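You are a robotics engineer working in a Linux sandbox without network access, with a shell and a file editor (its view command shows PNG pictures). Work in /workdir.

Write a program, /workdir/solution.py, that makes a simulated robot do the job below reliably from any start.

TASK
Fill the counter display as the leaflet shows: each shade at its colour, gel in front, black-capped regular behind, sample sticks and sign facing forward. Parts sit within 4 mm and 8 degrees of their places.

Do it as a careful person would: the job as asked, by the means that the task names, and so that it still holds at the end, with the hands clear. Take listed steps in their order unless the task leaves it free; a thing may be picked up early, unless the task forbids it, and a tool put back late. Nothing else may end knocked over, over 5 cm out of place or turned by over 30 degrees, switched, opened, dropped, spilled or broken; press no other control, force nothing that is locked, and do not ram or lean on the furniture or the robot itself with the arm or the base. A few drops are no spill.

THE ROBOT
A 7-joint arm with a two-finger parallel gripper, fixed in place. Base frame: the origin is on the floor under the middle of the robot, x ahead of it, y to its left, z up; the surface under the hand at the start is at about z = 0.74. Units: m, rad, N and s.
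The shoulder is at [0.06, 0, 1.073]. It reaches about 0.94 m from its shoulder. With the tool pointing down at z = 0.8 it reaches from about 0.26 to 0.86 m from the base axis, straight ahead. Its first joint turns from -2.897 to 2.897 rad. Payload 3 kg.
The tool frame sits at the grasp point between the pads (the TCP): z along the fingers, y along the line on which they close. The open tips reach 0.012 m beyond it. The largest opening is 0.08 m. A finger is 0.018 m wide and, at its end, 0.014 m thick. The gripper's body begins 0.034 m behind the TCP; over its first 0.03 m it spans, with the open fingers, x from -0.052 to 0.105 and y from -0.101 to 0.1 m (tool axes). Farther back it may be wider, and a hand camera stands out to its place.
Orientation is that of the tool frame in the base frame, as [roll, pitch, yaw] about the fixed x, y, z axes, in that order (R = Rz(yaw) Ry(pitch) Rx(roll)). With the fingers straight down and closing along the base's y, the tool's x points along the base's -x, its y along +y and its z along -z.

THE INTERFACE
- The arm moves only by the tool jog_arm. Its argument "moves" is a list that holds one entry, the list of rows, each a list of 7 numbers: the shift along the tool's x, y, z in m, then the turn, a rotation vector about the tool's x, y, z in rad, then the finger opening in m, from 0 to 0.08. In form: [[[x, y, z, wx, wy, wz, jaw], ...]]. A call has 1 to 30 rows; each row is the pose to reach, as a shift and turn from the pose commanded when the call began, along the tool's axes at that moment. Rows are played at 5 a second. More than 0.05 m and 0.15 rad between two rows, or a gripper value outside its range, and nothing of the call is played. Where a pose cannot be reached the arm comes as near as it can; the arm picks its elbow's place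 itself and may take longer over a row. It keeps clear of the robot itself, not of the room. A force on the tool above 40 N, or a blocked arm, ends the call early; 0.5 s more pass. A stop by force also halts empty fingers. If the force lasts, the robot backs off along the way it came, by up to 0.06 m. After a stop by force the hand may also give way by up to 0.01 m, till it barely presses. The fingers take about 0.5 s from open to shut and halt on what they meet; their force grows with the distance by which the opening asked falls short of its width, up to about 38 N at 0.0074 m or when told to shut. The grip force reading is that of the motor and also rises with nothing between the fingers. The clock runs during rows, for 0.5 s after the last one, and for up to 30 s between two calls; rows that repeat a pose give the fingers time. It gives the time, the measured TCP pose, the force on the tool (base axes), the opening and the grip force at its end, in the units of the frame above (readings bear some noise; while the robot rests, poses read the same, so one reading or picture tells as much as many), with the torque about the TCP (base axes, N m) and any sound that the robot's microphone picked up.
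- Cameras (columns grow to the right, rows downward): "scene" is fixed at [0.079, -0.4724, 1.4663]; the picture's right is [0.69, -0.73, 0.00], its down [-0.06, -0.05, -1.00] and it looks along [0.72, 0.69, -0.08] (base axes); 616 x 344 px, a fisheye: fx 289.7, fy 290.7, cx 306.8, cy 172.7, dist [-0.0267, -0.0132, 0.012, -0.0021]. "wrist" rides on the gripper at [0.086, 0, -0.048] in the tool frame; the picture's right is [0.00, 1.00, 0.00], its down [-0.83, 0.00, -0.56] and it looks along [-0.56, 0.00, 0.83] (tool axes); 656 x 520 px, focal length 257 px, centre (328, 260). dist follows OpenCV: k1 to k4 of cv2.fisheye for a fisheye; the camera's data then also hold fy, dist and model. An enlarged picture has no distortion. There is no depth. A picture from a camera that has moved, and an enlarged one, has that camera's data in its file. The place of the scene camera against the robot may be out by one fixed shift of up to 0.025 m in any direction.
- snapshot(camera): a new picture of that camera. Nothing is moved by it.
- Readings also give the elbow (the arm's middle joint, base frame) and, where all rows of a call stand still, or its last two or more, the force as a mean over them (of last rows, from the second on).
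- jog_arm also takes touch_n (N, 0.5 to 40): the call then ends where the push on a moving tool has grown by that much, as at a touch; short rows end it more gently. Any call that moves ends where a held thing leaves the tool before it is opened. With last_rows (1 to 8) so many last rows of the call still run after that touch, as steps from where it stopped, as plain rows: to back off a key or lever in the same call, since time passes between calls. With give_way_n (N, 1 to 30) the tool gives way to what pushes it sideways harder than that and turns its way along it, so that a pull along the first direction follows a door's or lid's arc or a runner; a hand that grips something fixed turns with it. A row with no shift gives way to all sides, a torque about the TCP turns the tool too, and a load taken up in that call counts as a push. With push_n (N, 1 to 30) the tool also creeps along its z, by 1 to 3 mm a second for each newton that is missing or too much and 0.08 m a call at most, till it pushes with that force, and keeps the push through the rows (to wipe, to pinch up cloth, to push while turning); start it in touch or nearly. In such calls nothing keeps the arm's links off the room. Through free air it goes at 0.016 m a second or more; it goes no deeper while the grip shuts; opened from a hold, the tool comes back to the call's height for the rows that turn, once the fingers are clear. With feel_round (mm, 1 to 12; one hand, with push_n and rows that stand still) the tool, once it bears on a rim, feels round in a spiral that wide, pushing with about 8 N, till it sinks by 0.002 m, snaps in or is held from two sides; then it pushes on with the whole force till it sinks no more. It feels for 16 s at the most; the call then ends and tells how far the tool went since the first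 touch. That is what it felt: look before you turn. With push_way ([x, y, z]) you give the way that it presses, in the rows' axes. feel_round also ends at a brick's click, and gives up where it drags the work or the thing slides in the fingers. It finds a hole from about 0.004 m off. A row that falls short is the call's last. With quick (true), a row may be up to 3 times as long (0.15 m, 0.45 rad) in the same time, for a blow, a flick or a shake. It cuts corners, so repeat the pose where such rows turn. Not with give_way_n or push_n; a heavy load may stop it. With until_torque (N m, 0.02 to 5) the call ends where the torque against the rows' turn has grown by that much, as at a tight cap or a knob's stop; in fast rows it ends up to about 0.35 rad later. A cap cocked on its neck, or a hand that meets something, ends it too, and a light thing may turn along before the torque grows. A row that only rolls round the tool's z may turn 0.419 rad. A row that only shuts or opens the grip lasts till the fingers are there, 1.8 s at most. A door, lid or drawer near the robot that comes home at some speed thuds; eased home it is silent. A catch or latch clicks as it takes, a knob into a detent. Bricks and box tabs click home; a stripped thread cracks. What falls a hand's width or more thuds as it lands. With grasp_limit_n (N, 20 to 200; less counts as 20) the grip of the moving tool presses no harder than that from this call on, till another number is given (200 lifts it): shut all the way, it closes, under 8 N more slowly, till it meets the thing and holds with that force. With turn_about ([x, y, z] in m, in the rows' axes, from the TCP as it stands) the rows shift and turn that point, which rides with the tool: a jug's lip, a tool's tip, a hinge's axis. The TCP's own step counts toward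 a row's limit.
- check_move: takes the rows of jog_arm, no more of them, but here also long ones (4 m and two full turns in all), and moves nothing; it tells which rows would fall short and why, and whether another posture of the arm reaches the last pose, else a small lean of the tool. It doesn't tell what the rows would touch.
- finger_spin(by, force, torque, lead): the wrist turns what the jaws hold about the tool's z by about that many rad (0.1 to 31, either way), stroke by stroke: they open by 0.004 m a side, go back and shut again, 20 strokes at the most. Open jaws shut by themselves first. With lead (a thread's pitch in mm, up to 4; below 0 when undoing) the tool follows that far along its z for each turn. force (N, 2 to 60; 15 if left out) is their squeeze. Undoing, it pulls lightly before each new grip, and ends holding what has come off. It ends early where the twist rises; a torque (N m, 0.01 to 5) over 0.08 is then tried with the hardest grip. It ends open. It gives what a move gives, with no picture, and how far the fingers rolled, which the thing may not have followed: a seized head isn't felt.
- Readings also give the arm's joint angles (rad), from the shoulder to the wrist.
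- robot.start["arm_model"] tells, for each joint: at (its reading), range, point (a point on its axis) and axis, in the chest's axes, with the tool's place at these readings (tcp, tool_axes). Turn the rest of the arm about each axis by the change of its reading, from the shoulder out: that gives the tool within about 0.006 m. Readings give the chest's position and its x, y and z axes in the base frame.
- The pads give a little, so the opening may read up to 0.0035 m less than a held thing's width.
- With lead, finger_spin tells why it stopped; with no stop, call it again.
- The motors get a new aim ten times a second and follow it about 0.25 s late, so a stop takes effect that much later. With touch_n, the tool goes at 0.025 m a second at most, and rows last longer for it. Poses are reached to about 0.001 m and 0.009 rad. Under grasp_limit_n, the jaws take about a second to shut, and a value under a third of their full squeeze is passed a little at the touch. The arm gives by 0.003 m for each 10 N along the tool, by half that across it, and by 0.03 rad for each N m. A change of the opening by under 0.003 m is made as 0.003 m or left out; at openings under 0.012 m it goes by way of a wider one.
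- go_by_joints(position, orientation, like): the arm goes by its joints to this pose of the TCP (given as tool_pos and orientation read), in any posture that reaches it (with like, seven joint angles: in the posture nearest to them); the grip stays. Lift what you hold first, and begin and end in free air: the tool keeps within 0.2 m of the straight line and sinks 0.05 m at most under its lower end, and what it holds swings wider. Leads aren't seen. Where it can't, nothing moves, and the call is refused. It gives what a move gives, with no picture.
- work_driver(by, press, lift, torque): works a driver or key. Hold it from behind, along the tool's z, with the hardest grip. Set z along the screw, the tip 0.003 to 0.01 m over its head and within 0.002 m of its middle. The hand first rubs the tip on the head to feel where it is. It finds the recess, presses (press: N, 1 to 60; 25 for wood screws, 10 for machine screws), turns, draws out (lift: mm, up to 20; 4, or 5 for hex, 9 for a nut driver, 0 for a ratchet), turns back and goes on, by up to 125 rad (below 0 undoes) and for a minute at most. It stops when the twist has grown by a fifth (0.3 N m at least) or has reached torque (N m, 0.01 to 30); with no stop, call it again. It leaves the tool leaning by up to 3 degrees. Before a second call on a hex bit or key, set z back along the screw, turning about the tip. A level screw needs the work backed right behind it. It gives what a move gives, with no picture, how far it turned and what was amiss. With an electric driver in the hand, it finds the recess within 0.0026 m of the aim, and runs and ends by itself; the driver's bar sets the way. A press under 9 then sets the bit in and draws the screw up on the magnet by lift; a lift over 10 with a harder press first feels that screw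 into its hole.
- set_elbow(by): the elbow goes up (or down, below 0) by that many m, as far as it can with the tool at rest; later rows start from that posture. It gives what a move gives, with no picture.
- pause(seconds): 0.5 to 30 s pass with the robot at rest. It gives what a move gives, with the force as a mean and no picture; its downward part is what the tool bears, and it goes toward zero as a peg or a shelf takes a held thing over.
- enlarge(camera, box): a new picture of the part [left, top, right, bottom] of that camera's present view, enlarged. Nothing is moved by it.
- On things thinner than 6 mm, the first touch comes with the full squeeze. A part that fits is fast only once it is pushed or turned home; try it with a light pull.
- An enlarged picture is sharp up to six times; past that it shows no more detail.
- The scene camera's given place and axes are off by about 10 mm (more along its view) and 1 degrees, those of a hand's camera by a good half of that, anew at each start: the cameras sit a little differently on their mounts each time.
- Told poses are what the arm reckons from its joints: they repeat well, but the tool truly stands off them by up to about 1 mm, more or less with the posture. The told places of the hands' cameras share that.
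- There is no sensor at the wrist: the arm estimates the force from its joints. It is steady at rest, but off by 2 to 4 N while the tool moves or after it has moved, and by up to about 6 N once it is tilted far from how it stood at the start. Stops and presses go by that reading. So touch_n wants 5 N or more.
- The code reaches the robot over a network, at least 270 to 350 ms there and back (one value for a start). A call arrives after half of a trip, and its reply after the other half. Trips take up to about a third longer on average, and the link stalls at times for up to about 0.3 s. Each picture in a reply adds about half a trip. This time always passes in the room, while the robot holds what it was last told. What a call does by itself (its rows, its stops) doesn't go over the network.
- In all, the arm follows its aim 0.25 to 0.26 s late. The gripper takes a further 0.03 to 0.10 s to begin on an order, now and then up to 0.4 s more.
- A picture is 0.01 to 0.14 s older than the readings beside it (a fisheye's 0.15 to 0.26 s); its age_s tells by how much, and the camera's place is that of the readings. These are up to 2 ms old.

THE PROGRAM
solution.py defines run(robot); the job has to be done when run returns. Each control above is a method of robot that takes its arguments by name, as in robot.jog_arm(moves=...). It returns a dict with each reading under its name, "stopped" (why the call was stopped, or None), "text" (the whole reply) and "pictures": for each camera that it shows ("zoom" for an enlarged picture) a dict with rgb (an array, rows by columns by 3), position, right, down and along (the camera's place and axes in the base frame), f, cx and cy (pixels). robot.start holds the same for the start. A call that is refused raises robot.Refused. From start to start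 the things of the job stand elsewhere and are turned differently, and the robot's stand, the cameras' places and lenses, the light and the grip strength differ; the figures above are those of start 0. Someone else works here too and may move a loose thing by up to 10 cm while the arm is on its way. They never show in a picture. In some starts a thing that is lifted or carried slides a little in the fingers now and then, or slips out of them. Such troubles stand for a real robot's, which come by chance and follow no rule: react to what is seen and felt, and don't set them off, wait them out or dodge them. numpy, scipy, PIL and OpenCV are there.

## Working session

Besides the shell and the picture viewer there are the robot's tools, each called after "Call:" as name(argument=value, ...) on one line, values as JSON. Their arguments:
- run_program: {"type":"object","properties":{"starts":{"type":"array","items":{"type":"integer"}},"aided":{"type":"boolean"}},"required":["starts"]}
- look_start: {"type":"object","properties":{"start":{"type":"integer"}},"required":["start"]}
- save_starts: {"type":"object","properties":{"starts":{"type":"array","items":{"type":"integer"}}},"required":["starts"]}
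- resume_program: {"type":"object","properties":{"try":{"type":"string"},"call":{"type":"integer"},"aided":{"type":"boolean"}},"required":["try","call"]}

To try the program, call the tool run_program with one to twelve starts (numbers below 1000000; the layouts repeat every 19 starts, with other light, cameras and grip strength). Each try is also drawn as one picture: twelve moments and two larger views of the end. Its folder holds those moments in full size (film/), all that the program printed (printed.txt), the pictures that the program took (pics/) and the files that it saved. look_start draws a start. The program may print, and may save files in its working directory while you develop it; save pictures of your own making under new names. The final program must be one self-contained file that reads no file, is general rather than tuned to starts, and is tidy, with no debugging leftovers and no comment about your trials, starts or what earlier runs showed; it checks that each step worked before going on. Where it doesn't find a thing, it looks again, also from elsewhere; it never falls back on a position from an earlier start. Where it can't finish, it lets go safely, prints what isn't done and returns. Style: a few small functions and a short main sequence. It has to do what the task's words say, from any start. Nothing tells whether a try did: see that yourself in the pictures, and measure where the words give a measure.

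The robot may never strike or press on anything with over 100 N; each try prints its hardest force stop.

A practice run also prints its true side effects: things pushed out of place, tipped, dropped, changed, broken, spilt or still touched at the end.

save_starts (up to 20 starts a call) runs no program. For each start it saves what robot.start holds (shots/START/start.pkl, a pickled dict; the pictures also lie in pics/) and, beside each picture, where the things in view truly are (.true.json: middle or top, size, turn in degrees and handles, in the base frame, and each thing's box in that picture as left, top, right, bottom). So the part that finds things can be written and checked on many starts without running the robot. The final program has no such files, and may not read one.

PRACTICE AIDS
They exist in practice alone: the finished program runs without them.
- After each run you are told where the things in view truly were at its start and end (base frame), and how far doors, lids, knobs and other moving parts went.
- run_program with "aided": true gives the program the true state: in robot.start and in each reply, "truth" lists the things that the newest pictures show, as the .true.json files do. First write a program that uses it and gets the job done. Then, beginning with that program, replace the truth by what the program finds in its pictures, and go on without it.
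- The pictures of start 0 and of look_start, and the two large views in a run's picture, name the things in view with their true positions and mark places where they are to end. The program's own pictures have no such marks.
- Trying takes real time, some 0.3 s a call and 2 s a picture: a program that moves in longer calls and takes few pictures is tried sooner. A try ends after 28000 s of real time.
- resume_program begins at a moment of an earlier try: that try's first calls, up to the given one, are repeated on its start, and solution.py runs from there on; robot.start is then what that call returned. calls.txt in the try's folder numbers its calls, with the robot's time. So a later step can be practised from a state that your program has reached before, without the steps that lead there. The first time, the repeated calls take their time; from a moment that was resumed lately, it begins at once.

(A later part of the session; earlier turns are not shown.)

```bash
cd /tmp/bash_jobs.1000/318b1fd965c5; tail -40 stdout; tail -5 stderr; cd /workdir/dev; wc -l p/*.py; ls
```

```text
start26 orange stick    0.70 18.7s   2.0 mm tilt  12 vs 14 up 0.21
start26 purple stick    0.71  0.7s  up -0.04
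start26 orange regular  0.71  0.6s   0.9 mm tilt   0 vs 0 
start29 pink stick      0.61 18.0s   6.1 mm tilt   8 vs 13 up 0.13
start29 yellow stick    0.69 18.4s   6.3 mm tilt  81 vs 90 up 0.99
start29 green stick     0.64  0.6s   2.4 mm tilt   1 vs 3 up -0.02
start29 blue regular    0.54 13.7s   1.4 mm tilt   0 vs 0 
start31 orange stick    0.50 18.4s  58.1 mm tilt  88 vs 90 up -1.00
start31 purple stick    0.96  6.7s  up 1.00
start34 blue stick      0.69  0.7s   2.3 mm tilt   1 vs 4 up -0.02
start34 purple stick    0.88  7.7s  up -1.00
start34 blue regular    0.51 13.1s  48.1 mm tilt 114 vs 65 
start34 yellow gel      0.66  0.7s   2.3 mm tilt   0 vs 0 
0 16s min 0.60 []
2 46s min 0.58 ['yellow stick off 6 0.65', 'green gel off 5 0.65']
3 23s min 0.61 []
6 38s min 0.58 ['green gel off 9 0.59']
7 45s min 0.53 ['orange stick off 5 0.81', 'blue stick off 5 0.69', 'orange gel off 12 0.53', 'green gel off 4 0.67']
8 16s min 0.65 ['green regular off 6 0.81']
9 39s min 0.58 ['blue stick off 4 0.77', 'green gel off 5 0.62']
12 31s min 0.59 ['yellow regular off 6 0.67']
13 29s min 0.60 ['green regular off 5 0.68']
14 19s min 0.65 []
17 48s min 0.54 ['green gel off 5 0.68']
18 48s min 0.52 ['green regular off 4 0.78']
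011_start14 18s min 0.66 []
011_start9 21s min 0.58 ['green gel off 4 0.58']
012_start20 23s min 0.58 []
012_start21 15s min 0.62 []
012_start22 34s min 0.58 []
012_start23 21s min 0.54 ['purple regular off 6 0.76']
012_start24 10s min 0.61 []
012_start25 26s min 0.57 ['green gel off 8 0.57']
013_start26 36s min 0.57 ['orange gel off 8 0.67']
013_start29 20s min 0.55 []
013_start31 34s min 0.56 []
013_start34 16s min 0.60 []
   71 p/10_geom.py
  115 p/20_shapes.py
  178 p/30_view.py
   53 p/40_find.py
  191 p/45_search.py
  134 p/50_arm.py
  110 p/60_plan.py
  415 p/70_job.py
 1267 total
brief.sh
build.sh
cols.py
common.py
ed.py
geo.py
hand.py
lib0.py
m.png
m2.png
m3.png
mont.py
ortho.py
p
p_bak012
sheet.py
sheet_s0.png
sheet_s12.png
sheet_w0.png
sheet_w12.png
sheet_w18.png
sheet_w6.png
show.py
sur.pkl
t1.py
t10.py
t11.py
t12.py
t13.py
t14.py
t15.py
t16.py
t17.py
t18.py
t2.py
t20.py
t21.py
t22.py
t23.py
t24.py
t25.py
t26.py
t27.py
t28.py
t29.py
t3.py
t30.py
t31.py
t32.py
t33.py
t34.py
t4.py
t5.py
t6.py
t7.py
t8.py
t9.py
truths.py
x1.py
x11.npy
x_common.py
x_drop.py
x_drop1.py
x_log.py
```

```bash
cd /workdir/dev; cat p/10_geom.py p/20_shapes.py
```

```text
"""Fills the stepped counter display in the leaflet's order: sign, sticks, regular, gel.

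Poses are 4 x 4 matrices in the base frame.  The display's frame has x along its rows (pink to
purple), y toward its back and its origin on the counter.  A part's frame has z along the part,
from its foot up; sticks and sign face along their -y.
"""
import contextlib
import functools
import heapq
import itertools
from collections import namedtuple

import cv2
import numpy as np
from scipy.ndimage import gaussian_filter1d, map_coordinates, maximum_filter
from scipy.spatial.transform import Rotation

inv, norm, rad = np.linalg.inv, np.linalg.norm, np.radians
MM = 0.001
UP = np.array([0.0, 0.0, 1.0])


# ---------------------------------------------------------------- poses

def pose(position=(0, 0, 0), axes=np.eye(3)):
    matrix = np.eye(4)
    matrix[:3, :3], matrix[:3, 3] = axes, position
    return matrix


def shift(x=0.0, y=0.0, z=0.0):
    return pose((x, y, z))


def turn(x=0.0, y=0.0, z=0.0):
    return pose(axes=Rotation.from_rotvec([x, y, z]).as_matrix())


def raised(place, by):
    return shift(z=by) @ place


def from_vector(v):
    return shift(*v[:3]) @ turn(*v[3:])


def to_vector(matrix):
    return np.r_[matrix[:3, 3], Rotation.from_matrix(matrix[:3, :3]).as_rotvec()]


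def carry(matrix, points):
    return np.asarray(points) @ matrix[:3, :3].T + matrix[:3, 3]


def unit(v):
    return v / (norm(v, axis=-1, keepdims=True) + 1e-12)


def along(position, z, x):
    """The frame at a position with this z axis, and its x axis as near to x as can be."""
    y = unit(np.cross(z, x))
    return pose(position, np.column_stack([np.cross(y, z), y, z]))


def alike(a, b, distance=0.02, angle=0.16):
    return norm(a[:3, 3] - b[:3, 3]) < distance and np.sum(a[:3, :3] * b[:3, :3]) > 1 + 2 * np.cos(angle)


def lean_of(matrix):
    return np.arccos(np.clip(matrix[2, 2], -1, 1))


# ---------------------------------------------------------------- the kit, as convex pieces (mm)

Piece = namedtuple("Piece", "paint points")

# Hue and its tolerance in degrees, and the least saturation.
SHADES = {"pink": (334, 20, 0.25), "orange": (16, 13, 0.42), "yellow": (64, 18, 0.28),
          "green": (118, 22, 0.25), "blue": (219, 27, 0.30), "purple": (279, 24, 0.22)}
PAINTS = dict(SHADES, leaf=(135, 40, 0.12), cloth=(175, 18, 0.3), wood=(33, 13, 0.24))
COLUMN = {shade: (i - 2.5) * 44 for i, shade in enumerate(SHADES)}
# For each kind of part: y of its row, height of the rim and depth of the hole.
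ROWS = {"sign": (67.5, 60, 16), "stick": (32.5, 60, 16), "regular": (-7.5, 48, 12), "gel": (-55.5, 30, 12)}
COUNTER_Z, BOARD, CELL = 0.74, 8 * MM, 2 * MM
STANDS = rad(8)  # the lean up to which a part stands by itself or in a hole


def box(paint, x, y, z):
    return Piece(paint, np.array(list(itertools.product(x, y, z))) * MM)


def lathe(paint, profile, x=0, y=0):
    a = np.arange(40) * np.pi / 20
    rings = [np.column_stack([x + r * np.cos(a), y + r * np.sin(a), 0 * a + z]) for z, r in profile]
    return Piece(paint, np.vstack(rings) * MM)


def nail_tip(paint, foot):
    a = np.linspace(0, np.pi, 9)
    profile = [(0.2, 1.9), (1.6, 3.3), (4.2, 4.8), (8.4, 5.85), (14, 6.1), (24, 6.1)]
    rings = [np.column_stack([r * np.cos(a), -0.55 * r * np.sin(a), 0 * a + foot + z]) for z, r in profile]
    return Piece(paint, np.vstack(rings) * MM)


def shape_of(kind, shade):
    body = [(0, 15), (0.6, 15.7), (2, 16.45), (30, 16.4), (33, 14.8), (37, 10.7), (40.5, 7.2)]
    if kind == "regular":
        return [lathe(shade, body), lathe("dark", [(41, 9.45), (82.5, 8.85), (83.6, 8.3), (84, 7)]),
                lathe(shade, [(84.1, 4)])]
    if kind == "gel":
        return [lathe("white", body), lathe("white", [(41, 9.5), (51.7, 9.45)]), lathe(shade, [(51.7, 9.5), (75, 9.15)]),
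                lathe("white", [(75, 9.1), (76.3, 8.7), (77, 7.6)]), lathe(shade, [(77.2, 7.5)])]
    if kind == "stick":
        return [box("white", (-6.05, 6.05), (-1, 1), (0, 45.7)), nail_tip(shade, 46), nail_tip(shade, 76)]
    return [box("leaf", (-120, 120), (-1.5,), (0, 140)), box("white", (-120, 120), (-1.5, 1.5), (140,)),
            *(box("white", (x,), (-1.5, 1.5), (0, 140)) for x in (-120, 120))]


def back_of_stick(shade):
    return [box("white", (-6.05, 6.05), (-1, 1), (0, 45)), box("white", (-4, 4), (0, 1), (45, 90)),
            box(shade, (-6.1, 6.1), (-1, 0), (90, 100))]


def display_shape():
    pieces = [box("dark", (-120.6, 120.6), (65.6, 69.4), (60,))]
    for shade, x in COLUMN.items():
        pieces += [lathe(shade, [(ROWS[row][1] + 0.3, 21.15)], x, ROWS[row][0]) for row in ("gel", "regular")]
        pieces += [box(shade, (x - 14, x + 14), (y - 4, y + 4), (60.3,)) for y in (23.5, 41.5)]
    return pieces


def steps_shape():
    return [box(None, (-158, 158), (front, 80), (8, top)) for front, top in ((-80, 30), (-32, 48), (16, 60))]


def board_shape():
    """The board under the display, and the racks on it."""
    return [box(None, (-301, 301), (-98, 188), (0, 8)), box(None, (-295, 295), (132, 164), (8, 26))]


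def finger_shape(width):
    half = width / 2 / MM
    return [Piece(None, np.vstack([box(None, x, (s * (half + inner), s * (half + outer)), (z,)).points
                                   for x, inner, outer, z in sections]))
            for s in (-1, 1)
            for sections in ([((-9, 9), -0.5, 15, 12), ((-9, 9), -0.5, 15, -8)],
                             [((-9, 9), 5, 15, -4), ((-11, 11), 13, 27, -26), ((-11, 11), 13, 27, -40)])]


def crust(x, y, z, pitch=7):
    """Points all over the faces of a box."""
    points = box(None, *(np.linspace(a, b, int(abs(b - a) / pitch) + 2) for a, b in (x, y, z))).points
    return points[np.any((points == points.min(0)) | (points == points.max(0)), axis=1)]


# The gripper's body, the block on its back, the camera and its stalk, and the wrist.
HAND = np.vstack([crust((-21, 21), (-101, 101), (-34, -60)), crust((-30, 30), (-101, 101), (-60, -100), 10),
                  crust((-52, -28), (-13, 13), (-50, -96)), crust((72, 115), (-17, 17), (-44, -88)),
                  crust((30, 72), (-10, 10), (-62, -96)), crust((-44, 44), (-44, 44), (-105, -250), 15)])
BELLY = box(None, (0,), range(-100, 101, 20), range(-40, 201, 20)).points


@functools.lru_cache
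def hand_points(width):
    fingers = [(x, side * (width / 2 / MM + y), z) for side in (-1, 1) for x in (-9, -3, 3, 9) for z in range(12, -31, -6)
               for y in np.linspace(0, min(18 - z / 3, 27), 4)]
    return np.vstack([np.array(fingers) * MM, HAND])


class Thing:
    """Something with a known shape, and the pose in which it was last seen."""

    def __init__(self, kind, shade=None):
        self.kind, self.shade, self.pose = kind, shade, None
        self.tried = self.seated = False  # whether it was brought to its hole, and seen home there
        self.pieces = display_shape() if kind == "display" else shape_of(kind, shade)
        self.name = f"{shade} {kind}" if shade else kind
        self.points = np.vstack([piece.points for piece in self.pieces])
        self.bottle, self.length = kind in ("gel", "regular"), self.points[:, 2].max()
        self.middle = UP * self.length / 2
        self.looks = [self.pieces] + [back_of_stick(shade)] * (kind == "stick")

    def side(self, places, origin):
        """Which of its looks it shows to a camera, for a pose or for many."""
        return (np.sum(places[..., :3, 1] * unit(origin - places[..., :3, 3]), -1) > 0.15) * (len(self.looks) - 1)
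```

```bash
cd /workdir/dev; cat p/30_view.py p/40_find.py
```

```text
# ---------------------------------------------------------------- pictures

class Eye:
    """What is learnt about the hand camera: its error on the mount and its colour cast."""

    def __init__(self, tool, picture):
        self.on_tool = inv(tool) @ told_pose(picture)
        self.error, self.gain = np.eye(4), np.ones(3, np.float32)


def told_pose(picture):
    axes = np.column_stack([picture["right"], picture["down"], picture["along"]])
    return pose(picture["position"], Rotation.from_matrix(axes).as_matrix())


class View:
    """One picture of the hand camera, with its geometry and maps of the paints in it."""

    def __init__(self, eye, picture, width):
        self.eye, self.raw, self.told = eye, picture["rgb"], told_pose(picture)
        self.f, self.centre = picture["f"], np.array([picture["cx"], picture["cy"]]) - 0.5
        self.tool, self.fingers = self.told @ inv(eye.on_tool), finger_shape(width)
        self.size = np.array(self.raw.shape[1::-1])
        self.develop()

    def develop(self):
        self.rgb = cv2.GaussianBlur(self.raw * self.eye.gain / 255, (0, 0), 0.7)
        self.hsv, self.maps = cv2.cvtColor(self.rgb, cv2.COLOR_RGB2HSV), {}
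        self.free = np.ones(self.raw.shape[:2], np.uint8)
        for piece in self.fingers + [box(None, (-22, 22), (-100, 100), (-33, -45))]:
            self.blank(self.free, carry(self.tool, piece.points), int(self.f / 50))

    def blank(self, image, points, border):
        outline = cv2.convexHull(self.pixels(points).astype(np.int32))
        cv2.fillConvexPoly(image, outline, 0)
        cv2.polylines(image, [outline], True, 0, border)

    def origin(self):
        return (self.told @ self.eye.error)[:3, 3]

    def pixels(self, points, error=None):
        local = carry(inv(self.told @ (self.eye.error if error is None else error)), points)
        return np.clip(local[..., :2] / np.maximum(local[..., 2:], 1e-3) * self.f + self.centre, -3e4, 3e4)

    def at(self, image, pixels):
        """The image's values at these pixels; 0 outside of it."""
        index = np.rint(pixels).astype(int)
        inside = np.all((index >= 0) & (index < self.size), axis=-1)
        index[~inside] = 0
        return image[index[..., 1], index[..., 0]] * inside

    def paint(self, name):
        """How much each pixel looks like this paint, from 0 to 1."""
        if name not in self.maps:
            hue, saturation, value = cv2.split(self.hsv)
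            if name == "dark":
                self.maps[name] = ramp(value, 0.42, 0.24) * ramp(saturation * value, 0.16, 0.10)
            elif name == "white":
                self.maps[name] = ramp(saturation, 0.30, 0.16) * ramp(value, 0.22, 0.34)
            else:
                middle, tolerance, least = PAINTS[name]
                off = np.abs((hue - middle + 180) % 360 - 180)
                self.maps[name] = (ramp(off, tolerance + 3, tolerance - 3) * ramp(saturation, least, least + 0.15)
                                   * ramp(saturation * value, 0.03, 0.10))
            if name == "leaf":
                self.maps[name] = np.maximum(self.maps[name], 0.8 * self.paint("dark"))
        return self.maps[name]


def ramp(x, zero, one):
    return np.clip((x - zero) / (one - zero), 0, 1)


# ---------------------------------------------------------------- fitting outlines to pictures

def outline_points(view, thing, place, others, floor):
    """Visible points on the outlines of a thing's pieces: paint, point on the thing, pixel normal."""
    origin = view.origin()
    drawn = [(piece, where, owner) for owner, where in [(thing, place)] + [(t, t.pose) for t in others]
             for piece in owner.looks[owner.side(where, origin)]]
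    drawn.sort(key=lambda d: -norm(carry(d[1], d[0].points.mean(0)) - origin) - {"display": 2, "sign": 1}.get(d[2].kind, 0))
    order, hulls = np.zeros(view.free.shape, np.int16), []
    for k, (piece, where, _) in enumerate(drawn, 1):
        pixels = view.pixels(carry(where, piece.points))
        corners = cv2.convexHull(pixels.astype(np.float32), returnPoints=False)[:, 0]
        cv2.fillConvexPoly(order, np.rint(pixels[corners] * 4).astype(np.int32), k, shift=2)
        hulls.append((piece.points[corners], pixels[corners]))
    paints = np.array([None] + [piece.paint for piece, _, _ in drawn])
    narrow = thing.kind == "sign"  # seen edge-on, its short ends and the creases between them tell the most
    for k, ((piece, _, owner), (points, pixels)) in enumerate(zip(drawn, hulls), 1):
        if owner is not thing:
            continue
        sides, steps = np.roll(pixels, -1, 0) - pixels, np.roll(points, -1, 0) - points
        run = np.r_[0, np.cumsum(norm(steps, axis=1))]
        run += np.arange(len(run)) * 1e-9
        stations = np.arange(0.5 * MM, run[-1], max(1.2 * MM, run[-1] / 150, 3 * norm(place[:3, 3] - origin) / view.f))
        if narrow:
            stations = np.r_[stations, (run[:-1] + np.outer(np.linspace(0.25, 0.75, 30), np.diff(run))).ravel()]
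        side = np.searchsorted(run, stations) - 1
        samples = points[side] + steps[side] * ((stations - run[side]) / np.diff(run)[side])[:, None]
        normals = unit(sides[side][:, ::-1] * [1, -1])
        world = carry(place, samples)
        spots = view.pixels(world)
        inner, outer = view.at(order, spots - 1.5 * normals), view.at(order, spots + 2 * normals)
        seen = (inner == k) & (outer <= k) & ((paints[outer] != piece.paint) | narrow) & (world[:, 2] > floor)
        seen &= (view.at(view.free, spots + 4 * normals) > 0) & (view.at(view.free, spots - 4 * normals) > 0)
        if seen.any():
            yield piece.paint, samples[seen], normals[seen]


def find_edges(view, paint, spots, normals, reach, inset):
    """Along each normal, the offset in pixels at which the paint ends, and how clear that edge is."""
    steps = np.arange(-np.ceil(reach) - 3, np.ceil(reach) + 3.1, 0.5)
    line = np.moveaxis(spots[:, None] + normals[:, None] * steps[:, None], -1, 0)[::-1]
    rgb = np.stack([map_coordinates(view.rgb[..., c], line, order=1, mode="nearest") for c in range(3)], -1)
    painted = map_coordinates(view.paint(paint), line, order=1, mode="nearest")
    slope = norm(gaussian_filter1d(rgb, 1.2, axis=1, order=1), axis=2) * 2
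    middle, after = slope[:, 5:-5], painted[:, 10:]
    # Gloss pales a paint toward its edge, so paint farther in counts too.
    before = np.maximum(painted[:, :-10], 0.5 * view.at(view.paint(paint), spots - inset * normals)[:, None])
    peak = (middle >= slope[:, 4:-6]) & (middle >= slope[:, 6:-4])
    clear = middle * peak * before * (1 - after * (0.6 if paint in ("white", "dark") else 0.95))
    best = np.argmax(np.sqrt(clear) * np.exp(-0.7 * (steps[5:-5] / reach) ** 2), axis=1)
    row = np.arange(len(spots))
    left, top, right = (slope[row, best + 5 + d] for d in (-1, 0, 1))
    fine = np.clip(0.25 * (left - right) / np.minimum(left - 2 * top + right, -1e-9), -0.25, 0.25)
    return steps[best + 5] + fine, ramp(clear[row, best], 0.004, 0.03)


def fit(views, thing, start, doubt, others=(), pivot=None, reaches=(5, 3, 2, 1, 1), floor=0.0, calibrate=False):
    """Moves a thing's model onto its edges in the views.

    doubt tells how far (mm, degrees) it may be from start along and about the pivot's axes.
    Gives its pose and the share of its outline that has an edge under it.  With calibrate, the
    camera's error on its mount is solved for too.
    """
    pivot, eye = start if pivot is None else pivot, views[0].eye
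    sigma = np.r_[np.array(doubt[:3]) * MM, rad(doubt[3:])]
    x, behind = np.zeros(6), inv(pivot) @ start
    if calibrate:
        x, sigma = np.r_[x, to_vector(eye.error)], np.r_[sigma, [6 * MM] * 3, [0.012] * 3]

    def place(x):
        return pivot @ from_vector(x[:6]) @ behind

    def misses(x):
        where, error = place(x), from_vector(x[6:]) if calibrate else None
        return np.concatenate([np.sum((view.pixels(carry(where, points), error) - edges) * normals, 1)
                               for view, points, normals, edges in found])

    for reach in reaches:
        found, trust, grain = [], [], []
        for view in views:
            scale = view.f * MM / norm(carry(place(x), thing.pieces[0].points.mean(0)) - view.origin())
            rows = []
            for paint, points, normals in outline_points(view, thing, place(x), others, floor):
                spots = view.pixels(carry(place(x), points))
                offsets, clear = find_edges(view, paint, spots, normals, max(reach * scale, 2), 6 * scale)
                rows.append((points, normals, spots + normals * offsets[:, None]))
                trust.append(clear)
                grain.append(np.full(len(clear), 0.4 + 0.2 * reach * scale))
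            if rows:
                found.append((view, *map(np.vstack, zip(*rows))))
        if not found:
            return start, 0.0
        trust, grain = np.concatenate(trust), np.concatenate(grain)
        miss, origin = misses(x), x.copy()
        slopes = np.column_stack([(misses(x + 1e-5 * e) - miss) / 1e-5 for e in np.eye(len(x))])
        for k in range(8):
            left = (miss + slopes @ (x - origin)) / grain
            weight = trust / (1 + (left / max(1, 3 - k)) ** 2) ** 2 / (3 * grain) ** 2
            stiffness = slopes.T @ (slopes * weight[:, None]) + np.diag(sigma ** -2.0)
            x = x - np.linalg.solve(stiffness, slopes.T @ (weight * left * grain) + x / sigma ** 2)
        if calibrate:
            eye.error = from_vector(x[6:])
    return place(x), np.sum((trust > 0.25) * (np.abs(left) < 1.7)) / (len(trust) + 5)


# ---------------------------------------------------------------- searching pictures

def ring_centres(view):
    """Likely places of the coloured rings in a view, taken to lie halfway up the display."""
    steps = np.arange(-0.6, 0.6, 2 * MM)
    grid = np.stack(np.meshgrid(steps, steps, [0]), -1)[:, :, 0] + [*view.origin()[:2], COUNTER_Z + 0.039]
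    spots = view.pixels(grid)
    radius = 2 * np.hypot(*np.mgrid[-13:14, -13:14])
    ring, hole = np.abs(radius - 19.4) < 2.5, (radius < 14) | (np.abs(radius - 25) < 1)
    found = []
    for shade in SHADES:
        flat = view.at(view.paint(shade) * view.free, spots)
        match = cv2.filter2D(flat, -1, ring / ring.sum() - 2.0 * hole / hole.sum())
        peaks = (match > 0.15) & (match == cv2.dilate(match, np.ones((15, 15))))
        found += [(shade, centre) for centre in grid[peaks][np.argsort(-match[peaks])[:3]]]
    return found


def display_likeness(view, place):
    """How many of the display's rings and bars show their colour if it stands in this place."""
    total = 0.0
    for piece in display_shape()[1:]:
        middle = piece.points.mean(0)
        points = middle + (piece.points - middle) * (0.92 if len(piece.points) > 4 else 0.5)
        spots = view.pixels(carry(place, points))
        total += np.mean(view.at(view.paint(piece.paint), spots) * view.at(view.free, spots))
    return total


def spot_display(view, display):
    """The display's rough pose in a view, or None."""
    guesses, origin = [], view.origin()
    for (a, p), (b, q) in itertools.combinations(ring_centres(view), 2):
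        apart = (COLUMN[b] - COLUMN[a]) * MM
        if apart and abs(norm(q - p) - apart) < 0.004 + 0.06 * apart:
            for y, z, _ in (ROWS["gel"], ROWS["regular"]):
                centre = origin + (p - origin) * (COUNTER_Z + z * MM - origin[2]) / (p[2] - origin[2])
                guesses.append(along(centre, UP, q - p) @ shift(-COLUMN[a] * MM, -y * MM, -z * MM))
    guesses.sort(key=lambda guess: -display_likeness(view, guess))
    fits = [fit([view], display, guess, (8, 8, 4, 0.3, 0.3, 3))[0] for guess in guesses[:3]]
    best = max(fits, key=lambda place: display_likeness(view, place), default=None)
    return best if best is not None and display_likeness(view, best) > 4 else None


def colour_cast(views, display):
    """The gains that make the display's top white."""
    points = carry(display.pose, [(x * MM, y * MM, 0.06) for x in range(-150, 151, 10) for y in (52, 58, 75)])
    rgb = np.vstack([np.column_stack([view.at(view.raw[..., c] * view.free, view.pixels(points)) for c in range(3)])
                     for view in views]).astype(np.float32)
    rgb = rgb[(rgb.min(1) > 60) & (rgb.max(1) < 245)]
    return np.median(rgb.mean(1, keepdims=True) / rgb, axis=0) if len(rgb) > 10 else np.ones(3, np.float32)
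```

```bash
cd /workdir/dev; cat p/45_search.py
```

```text
def painted(views, paint, points):
    """For each point, the sum of this paint over the views and the number of views that show it."""
    total = shown = 0
    for view in views:
        spots = view.pixels(points)
        free = view.at(view.free, spots)
        total, shown = total + view.at(view.paint(paint), spots) * free, shown + free
    return total, shown


def likeness(views, thing, places, white="white"):
    """For each place, how well the thing's large pieces would show their paints there, from 0 to 1."""
    places, chance = np.array(places), np.random.default_rng(0)
    result, sides = np.zeros(len(places)), thing.side(places, np.mean([view.origin() for view in views], axis=0))
    for side in np.unique(sides):
        scores, some = [], places[sides == side]
        for paint, points in thing.looks[side]:
            if np.ptp(points[:, 0]) > 0 and (np.ptp(points[:, 2]) > 15 * MM or thing.kind == "stick"):
                middle = (points.min(0) + points.max(0)) / 2
                probes = middle + (chance.choice(points, 24) - middle) * chance.uniform(0.45, 0.95, (24, 1))
                probes = probes @ some[:, :3, :3].transpose(0, 2, 1) + some[:, None, :3, 3]
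                total, shown = painted(views, white if paint == "white" else paint, probes)
                scores.append(total.sum(1) / (shown.sum(1) + 3))
        result[sides == side] = np.prod(scores, axis=0) ** (1 / len(scores))
    return result


def disc(radius):
    size = 2 * round(radius / CELL) + 1
    return cv2.getStructuringElement(cv2.MORPH_ELLIPSE, (size, size))


class Counter:
    """A map of the counter: the heights of the clutter, and of the fringe (its margin, and cloth) that is best avoided."""

    def __init__(self, frame, views):
        self.frame, self.corner = frame, np.array([-0.65, -0.45])
        x, y = np.meshgrid(np.arange(650) * CELL + self.corner[0], np.arange(420) * CELL + self.corner[1])
        self.grid = carry(frame, np.dstack([x, y, 0 * x]))
        self.board = self.draw(np.zeros(x.shape, np.float32), frame, board_shape()[:1])
        (wood, shown), (cloth, _) = painted(views, "wood", self.grid), painted(views, "cloth", self.grid)
        cloth = cv2.morphologyEx(np.uint8(cloth > 0.7 * shown), cv2.MORPH_OPEN, disc(0.004))
        hidden = np.uint8((wood < 0.4) & (shown > 0) & (self.board == 0) & (cv2.dilate(cloth, disc(0.02)) == 0))
        bulky = hidden & cv2.dilate(cv2.erode(hidden, disc(0.03)), disc(0.048))
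        tall = np.where(y > -0.2, 0.1, 0.013)  # farther to the front, the wood only ends at the counter's edge
        self.clutter = np.float32(np.where(y > 0.29, 1, cv2.erode(bulky, disc(0.014)) * tall))
        self.fringe = np.maximum(cv2.dilate(bulky, np.ones((13, 13))) * tall, cloth * 0.03) + (y > 0.29)

    def cells(self, points):
        """Column and row in the map, and height over the counter."""
        local = carry(inv(self.frame), points)
        return np.clip((local[..., :2] - self.corner) / CELL, 0, np.array(self.grid.shape[1::-1]) - 1), local[..., 2]

    def at(self, heights, points):
        cells = np.rint(self.cells(points)[0]).astype(int)
        return self.frame[2, 3] + heights[cells[..., 1], cells[..., 0]]

    def floor(self, point):
        return self.at(self.board, point)

    def draw(self, heights, place, pieces):
        for piece in pieces:
            cells, z = self.cells(carry(place, piece.points))
            layer = np.zeros_like(heights)
            cv2.fillConvexPoly(layer, cv2.convexHull(np.int32(cells * 16)), float(z.max()), shift=4)
            np.maximum(heights, layer, out=heights)
        return heights


def map_strays(view, paint, others):
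    """Adds two maps to a view: the paint where no known thing accounts for it, and white that stands out."""
    stray, least, display = view.paint(paint).copy(), view.rgb.min(2), others[0].pose
    ridges = ramp(least / (cv2.morphologyEx(least, cv2.MORPH_OPEN, np.ones((45, 45))) + 0.01), 1.1, 1.4) - 0.4
    for step in steps_shape():
        view.blank(ridges, carry(display, step.points), 1)
    view.blank(stray, carry(display, box(None, (-135, 135), (-80,), (10, 28)).points), 1)  # the name plates
    for other in others:
        for piece in other.pieces:
            if piece.paint == paint != "leaf":
                view.blank(stray, carry(other.pose, piece.points), 3)
    view.maps.update(stray=stray, chalk=view.paint("white") * (0.58 + 0.7 * ridges))


def patches(views, counter, heights):
    """Points at these heights at which the views agree on a stray patch of paint, the clearest first."""
    grid, layers = counter.grid[::2, ::2] + UP * np.reshape(heights, (-1, 1, 1, 1)), []
    for level in grid:
        total, shown = painted(views, "stray", level)
        layer = np.float32(total / (shown + 1))
        layers.append(cv2.GaussianBlur(layer, (0, 0), 1.2) - 0.7 * cv2.GaussianBlur(layer, (0, 0), 6))
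    layers = np.array(layers) * (counter.fringe[::2, ::2] < 0.05)
    peaks = (layers > 0.04) & (layers == maximum_filter(layers, 5))
    return grid[peaks][np.argsort(-layers[peaks])]


def spine(thing, places):
    """Points along a thing's axis, for a pose or for many."""
    return places[..., None, :3, 3] + places[..., None, :3, 2] * np.linspace(0.1, 0.9, 5)[:, None] * thing.length


def stances(thing, counter, standing):
    """Families of poses, each with its likelihood, that have the thing's coloured piece at the origin."""
    coloured = [piece.points for look in thing.looks for piece in look if piece.paint not in ("white", "dark")]
    anchors = [shift(*(points.min(0) + points.max(0)) / -2) for points in coloured]
    if standing:
        return [(np.array([pose(axes=counter.frame[:3, :3]) @ turn(z=np.pi * k) @ anchors[0]]), 1) for k in range(len(thing.looks))]
    leans = np.array([turn(z=rad(heading)) @ turn(x=rad(lean)) for lean in range(10, 131, 10) for heading in range(0, 360, 6)])
    if thing.kind != "stick":
        return [(leans @ anchors[0], 1)]
    return [(leans @ anchors[2], 1)] + [(leans @ turn(z=rad(roll)) @ anchors[1], odds) for roll, odds in ((180, 1), (90, 0.6), (270, 0.6))]


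def guesses(views, thing, counter, others, standing):
    """Poses in free space that put the thing's coloured piece on a patch of its colour, the likeliest first."""
    families, found = stances(thing, counter, standing), []
    heights = BOARD / (1 + thing.bottle) - families[0][0][0, 2, 3] if standing else np.arange(0.004, 0.17, 0.006)
    for view in views:
        map_strays(view, thing.shade or "leaf", others)
    spots = patches(views, counter, heights)[:25 if standing else 12]
    ground = counter.draw(counter.board + counter.clutter, others[0].pose, steps_shape())
    props = cv2.dilate(Relief(counter, others).heights, disc(0.008))
    taken = np.vstack([spine(other, other.pose) for other in others])
    for (k, spot), (family, odds) in itertools.product(enumerate(spots), families):
        places = shift(*spot) @ family
        lines = spine(thing, places)
        free = (lines[..., 2] - counter.at(ground, lines)).min(1) > -0.01
        free &= norm(lines[:, :, None] - taken, axis=-1).min((1, 2)) > 0.014
        places, lines = places[free], lines[free]
        gaps = np.maximum(lines[..., 2] - counter.at(props, lines) - (0.018 if thing.bottle else 0.006), 0)
        floating = 0 if standing else gaps[:, :3].min(1) + gaps[:, 2:].min(1)  # both halves must rest on something
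        scores = likeness(views, thing, places, "chalk") * np.exp(-floating / 0.02)
        for rank in range(3):
            if np.any(scores > 0.05):
                best = np.argmax(scores)
                found.append((scores[best] * odds * 0.8 ** rank * (1 if standing else 0.9 ** k), places[best]))
                scores = scores * (np.abs(lines - lines[best]).max((1, 2)) > 0.014)
    return [place for _, place in sorted(found, key=lambda pair: -pair[0])]


def level_frame(place, at=0.0):
    """The frame, this far along a leaning part, with z along it, x level and y downward."""
    return along(carry(place, UP * at), place[:3, 2], np.cross(place[:3, 2], UP))


def pivot_of(thing, place):
    return shift(*carry(place, thing.middle)) if lean_of(place) < STANDS else level_frame(place, thing.length / 2)


def climb(views, thing, place):
    """Shifts and turns a guess to where its paints match best."""
    chance, size, several = np.random.default_rng(0), np.ptp(thing.points, axis=0).max(), len(views) > 1
    freedom = ((size, size, 0, 0, 0, 2 * (thing.kind == "sign")) if lean_of(place) < STANDS
               else (size, size * several, size, 2 * several, 2, 0))
    for spread in (0.1, 0.07, 0.05, 0.035, 0.025):
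        pivot = pivot_of(thing, place)
        steps = chance.normal(size=(120, 6)) * spread * freedom
        places = [place] + [pivot @ from_vector(step) @ inv(pivot) @ place for step in steps]
        place = places[np.argmax(likeness(views, thing, places))]
    return place


def refit(views, thing, place, counter, others):
    """Fits a part that rests near this place; gives its pose and the share of its outline that was seen."""
    floor, hidden = counter.floor(place[:3, 3]), 0.0
    if lean_of(place) >= STANDS:
        doubt = (8, 3, 8, 5, 8, 2)
    elif np.all(np.abs((inv(others[0].pose) @ place)[:2, 3]) < (0.158, 0.08)):  # in the display
        doubt, hidden = (2, 2, 3, 2, 2, 0.3), place[2, 3] + ROWS[thing.kind][2] * MM
    elif thing.bottle:
        place, doubt = raised(place, floor - place[2, 3]), (8, 8, 0.3, 0.2, 0.2, 0.1)
    else:  # in a rack
        place, hidden = raised(place, floor - place[2, 3]), floor + 0.02
        doubt = (8, 8, 0.3, 2, 2, 4 if thing.kind == "sign" else 0.3)
    return fit(views, thing, place, doubt, others, pivot=pivot_of(thing, place),
               reaches=(10, 6, 3, 2, 1.5, 1) if doubt[0] > 2 else (6, 4, 2, 1.5, 1), floor=hidden)


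def find(views, thing, counter, others):
    """The pose of a part that stands, lies or leans anywhere on the counter, and how well it matches."""
    def judged(guess):
        place, share = refit(views, thing, guess, counter, others)
        return place, np.sqrt(share * likeness(views, thing, [place])[0])

    best = (None, 0.0) if thing.pose is None else judged(thing.pose)
    for standing, tries, enough in ((True, 8, 0.6), (False, 40, 0.76)):
        for guess in guesses(views, thing, counter, others, standing)[:tries] if best[1] <= 0.6 else ():
            if best[1] <= enough:
                best = max(best, judged(climb(views, thing, guess) if standing or thing.bottle else guess), key=lambda pair: pair[1])
    return best
```

```bash
cd /workdir/dev; cat p/50_arm.py p/60_plan.py
```

```text
# ---------------------------------------------------------------- the arm

class Trouble(Exception):
    """A step did not go as planned."""


def hand_at(frame, position, heading=0.0, tilt=0.0):
    """A tool pose in a frame.  Heading 0 looks along the frame's y; tilt swings the fingers that way."""
    return frame @ shift(*position) @ turn(z=heading) @ turn(x=tilt) @ along((0, 0, 0), -UP, (0, -1, 0))


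def wrist_range(angle):
    return (angle + rad(135)) % (2 * np.pi) - rad(135)


def heading_of(tool):
    """The hand's heading, counted so that going from one to another keeps the wrist in its range."""
    radial = np.arctan2(tool[1, 3], tool[0, 3])
    return radial + wrist_range(np.arctan2(-tool[0, 1], tool[1, 1]) - radial)


def path(corners, step=0.04, angle=0.12, rest=0):
    """Evenly spaced poses from corner to corner, without the first; each corner is held for some rows."""
    poses = []
    for start, end in zip(corners, corners[1:]):
        spin, way = heading_of(end) - heading_of(start), end[:3, 3] - start[:3, 3]
        swing = to_vector(inv(start) @ turn(z=-spin) @ end)[3:]
        count = int(max(norm(way) / step, (abs(spin) + norm(swing)) / angle)) + 1
        poses += [pose(start[:3, 3] + way * s, (turn(z=spin * s) @ start @ turn(*swing * s))[:3, :3])
                  for s in np.arange(1, count + 1) / count] + [end] * rest
    return poses


class Arm:
    """The robot's controls, in poses of the base frame."""

    def __init__(self, robot):
        self.robot, self.jaw = robot, 0.08
        self.read(robot.start)
        self.aim, self.eye = self.pose, Eye(self.pose, robot.start["pictures"]["wrist"])
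        self.shoulder = np.add(robot.start["chest position"], robot.start["arm_model"]["point"][0])

    def read(self, reply):
        self.pose = pose(reply["tool_pos"], Rotation.from_euler("xyz", reply["orientation"]).as_matrix())
        self.width, self.force, self.stopped = reply["width"], np.array(reply["wrist_force"]), reply["stopped"]
        self.joints = np.array(reply["joint angles"])

    def rows(self, poses):
        return [[[*map(float, to_vector(inv(self.aim) @ p)), float(self.jaw)] for p in poses]]

    def move(self, *targets, step=0.04, angle=0.12, rest=1, pressing=False, **options):
        """Goes through the poses; tells whether nothing stopped it."""
        poses = path([self.aim, *targets], step, angle, rest)
        for k in range(0, len(poses), 30):
            part = poses[k:k + 30]
            self.read(self.robot.jog_arm(moves=self.rows(part), **options))
            off = to_vector(inv(part[-1]) @ self.pose)
            if norm(off[:3]) > 8 * MM or norm(off[3:]) > 0.06:
                self.stopped = self.stopped or "it fell short"
            # The servo's steady offset is taken into the aim, but only half of its scatter.
            trust = 1 if self.stopped else 0 if pressing else 1 if norm(off[:3]) > 1.5 * MM else 0.5
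            self.aim = part[-1] @ from_vector(off * trust)
            if self.stopped:
                return False
        return True

    def go(self, *targets, **options):
        if not self.move(*targets, **options):
            raise Trouble(f"the arm was stopped ({self.stopped})")

    def grip(self, jaw, **options):
        self.jaw = float(np.clip(jaw, 0, 0.08))
        self.read(self.robot.jog_arm(moves=self.rows([self.aim] * 3), **options))

    def rise(self, height):
        return self.move(raised(self.aim, max(COUNTER_Z + height - self.aim[2, 3], 0)))

    def unwind(self, rest):
        """Goes by the joints to a pose in free air, into the posture with the elbow up."""
        like = [np.arctan2(*(rest[:3, 3] - self.shoulder)[1::-1]), *self.robot.start["joint angles"][1:6], 0]
        orientation = Rotation.from_matrix(rest[:3, :3]).as_euler("xyz")
        #D note('unwind', self.joints)
        with contextlib.suppress(self.robot.Refused):
            self.read(self.robot.go_by_joints(position=rest[:3, 3].tolist(), orientation=orientation.tolist(),
                                              like=list(map(float, like))))
            self.aim = self.pose
        #D note('   to', self.joints, mmdeg(inv(rest) @ self.pose))

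    def reaches(self, *targets):
        poses = path([self.aim, *targets], 0.3, 0.9)[:30]
        return "would fall short" not in self.robot.check_move(moves=self.rows(poses))["text"]

    def wrist(self, tool):
        """Where the forearm meets the wrist, and the forearm's way from there with the elbow up."""
        flange = carry(tool, (0, 0, -0.207))
        centre = flange + 0.088 * along(flange, tool[:3, 2], self.shoulder - flange)[:3, 0]
        line, length = along(centre, unit(self.shoulder - centre), UP), norm(self.shoulder - centre)
        bend = np.arccos(np.clip((0.0476 + length ** 2) / (0.7856 * length), -1, 1)) + 0.2
        return line @ turn(y=bend)

    def points(self, tool, hand):
        """The hand's points at this pose, and points under the wrist and forearm."""
        belly = carry(self.wrist(tool), BELLY) - 0.06 * UP
        return np.vstack([carry(tool, hand), belly])

    def strain(self, tool):
        """How awkward a pose is: stretched or cramped, near the end of the wrist's turn, or bent back."""
        wrist = self.wrist(tool)
        stretch, local = norm(wrist[:3, 3] - self.shoulder), inv(tool) @ wrist
        twists = np.array([np.arctan2(local[1, 3], local[0, 3]), heading_of(tool) - np.arctan2(tool[1, 3], tool[0, 3])])
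        twist = np.abs(wrist_range(twists) - rad(45)).max()
        bent = np.arctan2(local[:2, 2] @ unit(local[:2, 3]), -local[2, 2])
        if stretch > 0.716 or twist > rad(158):
            return np.inf
        return (2 * ramp(stretch, 0.68, 0.716) ** 2 + 2 * ramp(stretch, 0.36, 0.26)
                + ramp(twist, rad(125), rad(158)) + 2 * ramp(bent, 0.25, -0.6))

    def look(self, points=None, margin=0.012):
        """A new view: the whole picture, or enlarged round these points."""
        if points is None:
            return View(self.eye, self.robot.snapshot(camera="wrist")["pictures"]["wrist"], self.width)
        lens = self.robot.start["pictures"]["wrist"]
        size = np.array(lens["rgb"].shape[1::-1])
        local = carry(inv(self.pose @ self.eye.on_tool @ self.eye.error), points)
        depth = np.maximum(local[:, 2:], 0.02)
        spots, room = local[:, :2] / depth * lens["f"] + [lens["cx"], lens["cy"]], margin / depth * lens["f"]
        low, high = np.maximum((spots - room).min(0), 0), np.minimum((spots + room).max(0), size)
        half = np.clip(np.max((high - low) / size), 1 / 6, 0.9) * size / 2
        middle = np.clip((low + high) / 2, half, size - half)
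        window = [int(round(v)) for v in (*(middle - half), *(middle + half))]
        return View(self.eye, self.robot.enlarge(camera="wrist", box=window)["pictures"]["zoom"], self.width)



# ---------------------------------------------------------------- choosing grasps and ways

# The tool's pose in the part's frame as the fingers close, and once they have lined the part up.
Grasp = namedtuple("Grasp", "tool hold width cost")
GAP_TO_TAKE, GAP_TO_LEAVE = 12 * MM, 4 * MM
HEADROOM = 0.28  # the height of the TCP up to which the wrist passes under the shelf on the wall


class Relief:
    """The heights of all that stands on the counter."""

    def __init__(self, counter, things):
        self.counter, self.grown = counter, {}
        self.heights = counter.draw(counter.clutter.copy(), counter.frame, board_shape())
        for thing in things:
            counter.draw(self.heights, thing.pose, steps_shape() if thing.kind == "display" else thing.pieces)

    def lifts(self, points, margins):
        """For each margin, how far the points must rise to clear everything by that much."""
        cells, z = self.counter.cells(points)
        columns, rows = np.rint(cells).astype(int).T
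        for margin in margins:
            if margin not in self.grown:
                grown = cv2.dilate(self.heights, disc(margin))
                self.grown[margin] = grown + np.where(grown > 0.01, margin, 1.5 * MM)
            yield np.max(self.grown[margin][rows, columns] - z)

    def crowding(self, points):
        """A cost that grows as the points near something, or reach into the fringe."""
        tight = [lift > 0 for lift in self.lifts(points, (0, 2 * MM, 4 * MM, 8 * MM, 14 * MM))]
        cells, z = self.counter.cells(points)
        columns, rows = np.rint(cells).astype(int).T
        return np.inf if tight[0] else np.dot(tight[1:], (1.5, 0.8, 0.4, 0.2)) + 0.05 * np.sum(self.counter.fringe[rows, columns] > z)


def upright(thing):
    return lean_of(thing.pose) < 0.5


def grasp_at(tool, width, cost):
    """A grasp; the closing fingers centre the part's axis between them and turn it square to them."""
    axis, point = tool[2, :3], carry(inv(tool), UP * tool[2, 3])
    squared = shift(point[0], 0, point[2]) @ turn(*np.cross(axis, unit(axis * (1, 0, 1)))) @ shift(*-point)
    return Grasp(tool, tool @ inv(squared), width * MM, cost)


def standing_grasps(thing):
    if thing.kind == "sign":
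        # Near one end, so that the camera looks down that edge at the foot's corner.
        return [grasp_at(hand_at(np.eye(4), (side * 0.075, 0, 0.126), side * np.pi / 2, rad(tilt)), 3, abs(tilt) / 30)
                for side in (-1, 1) for tilt in (0, 10, 20, -10)]
    if thing.kind == "stick":
        return [grasp_at(hand_at(np.eye(4), (0, 0, 0.089), 0, rad(tilt)), 12, abs(tilt - 20) / 30) for tilt in range(10, 56, 5)]
    return [grasp_at(hand_at(np.eye(4), (0, 0, thing.length - 0.010), rad(heading), rad(tilt)), 19, abs(tilt - 8) / 40)
            for heading in range(0, 360, 15) for tilt in range(-32, 49, 8)]


def lying_grasps(thing, to_stand):
    """Grasps across a lying part: slanting over its top end to stand it up, or any that shifts it."""
    level = inv(thing.pose) @ along(thing.pose[:3, 3], thing.pose[:3, 2], np.cross(thing.pose[:3, 2], UP))
    top = (thing.length - 0.015, 19 if thing.bottle else 12)
    if to_stand:
        choices = itertools.product([top], (0,), (40, 45, 50), (0,), (0,))
    else:
        choices = itertools.product([top, (0.015, 33 if thing.bottle else 12)], (0, 1), range(45, 136, 15),
                                    range(-24, 25, 8) if thing.bottle else (0,), (0, -15, 15) if thing.bottle else (0,))
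    return [grasp_at(hand_at(level @ shift(0, -up * MM, at) @ turn(y=rad(skew)), (0, 0, 0), rad(roll), rad(slant))
                     @ turn(z=flip * np.pi), width, up / 10 + abs(roll) / 24 + abs(skew) / 10 + abs(slant - 90) / 90 * (not to_stand))
            for (at, width), flip, slant, roll, skew in choices for up in (0, 3, 6, 9)]


def plans(arm, relief, thing, grasps, goals, shunned):
    """Pairs of a grasp and a goal that suit the arm and leave room at both ends, the best first."""
    def cost(tool, opening):
        strain = arm.strain(tool)
        return strain + relief.crowding(arm.points(tool, hand_points(opening))) if strain < np.inf else strain

    ticket = itertools.count()
    queue = sorted((grasp.cost, next(ticket), grasp, None, False) for grasp in grasps)
    while queue and queue[0][0] < np.inf:
        total, _, grasp, goal, ready = heapq.heappop(queue)
        tools = [thing.pose @ grasp.tool] + ([] if goal is None else [goal @ grasp.hold])
        if any(alike(tool, old) for tool in tools for old in shunned):
            continue
        if ready:
            #D note(thing.name, total, 'take', brief(inv(relief.counter.frame) @ tools[0]), 'leave', brief(inv(relief.counter.frame) @ tools[1]))
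            yield grasp, goal
            continue
        total += cost(tools[-1], grasp.width + (GAP_TO_TAKE if goal is None else GAP_TO_LEAVE))
        if total < np.inf:
            for place, extra in goals(grasp) if goal is None else [(goal, 0)]:
                heapq.heappush(queue, (total + extra, next(ticket), grasp, place, goal is not None))


def route(arm, relief, start, end, hand, margin):
    """The corners of a clear way: up over the height of any bottle, across (maybe round by the front) and down."""
    level = min(max(start[2, 3], end[2, 3]), COUNTER_Z + HEADROOM)
    first, last = raised(start, level - start[2, 3]), raised(end, level - end[2, 3])
    frame, ways = relief.counter.frame, []
    for front in (None, 0.0, -0.15):
        corners = [first, last]
        if front is not None:
            corners[1:1] = [shift(*frame[:3, 1] * min(front - carry(inv(frame), p[:3, 3])[1], 0)) @ p for p in corners]
        points = np.vstack([arm.points(p, hand) for p in [first] + path(corners, 0.015)])
        lift = max(*relief.lifts(points, [margin]), COUNTER_Z + 0.1 - points[:, 2].min(), 0)
        ways.append((lift + 0.02 * (front is not None), [raised(p, lift) for p in corners] + [end]))
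    corners = [start] + min(ways, key=lambda way: way[0])[1]
    return [corner for before, corner in zip(corners, corners[1:]) if corner is end or not alike(before, corner, MM, 0.01)]
```

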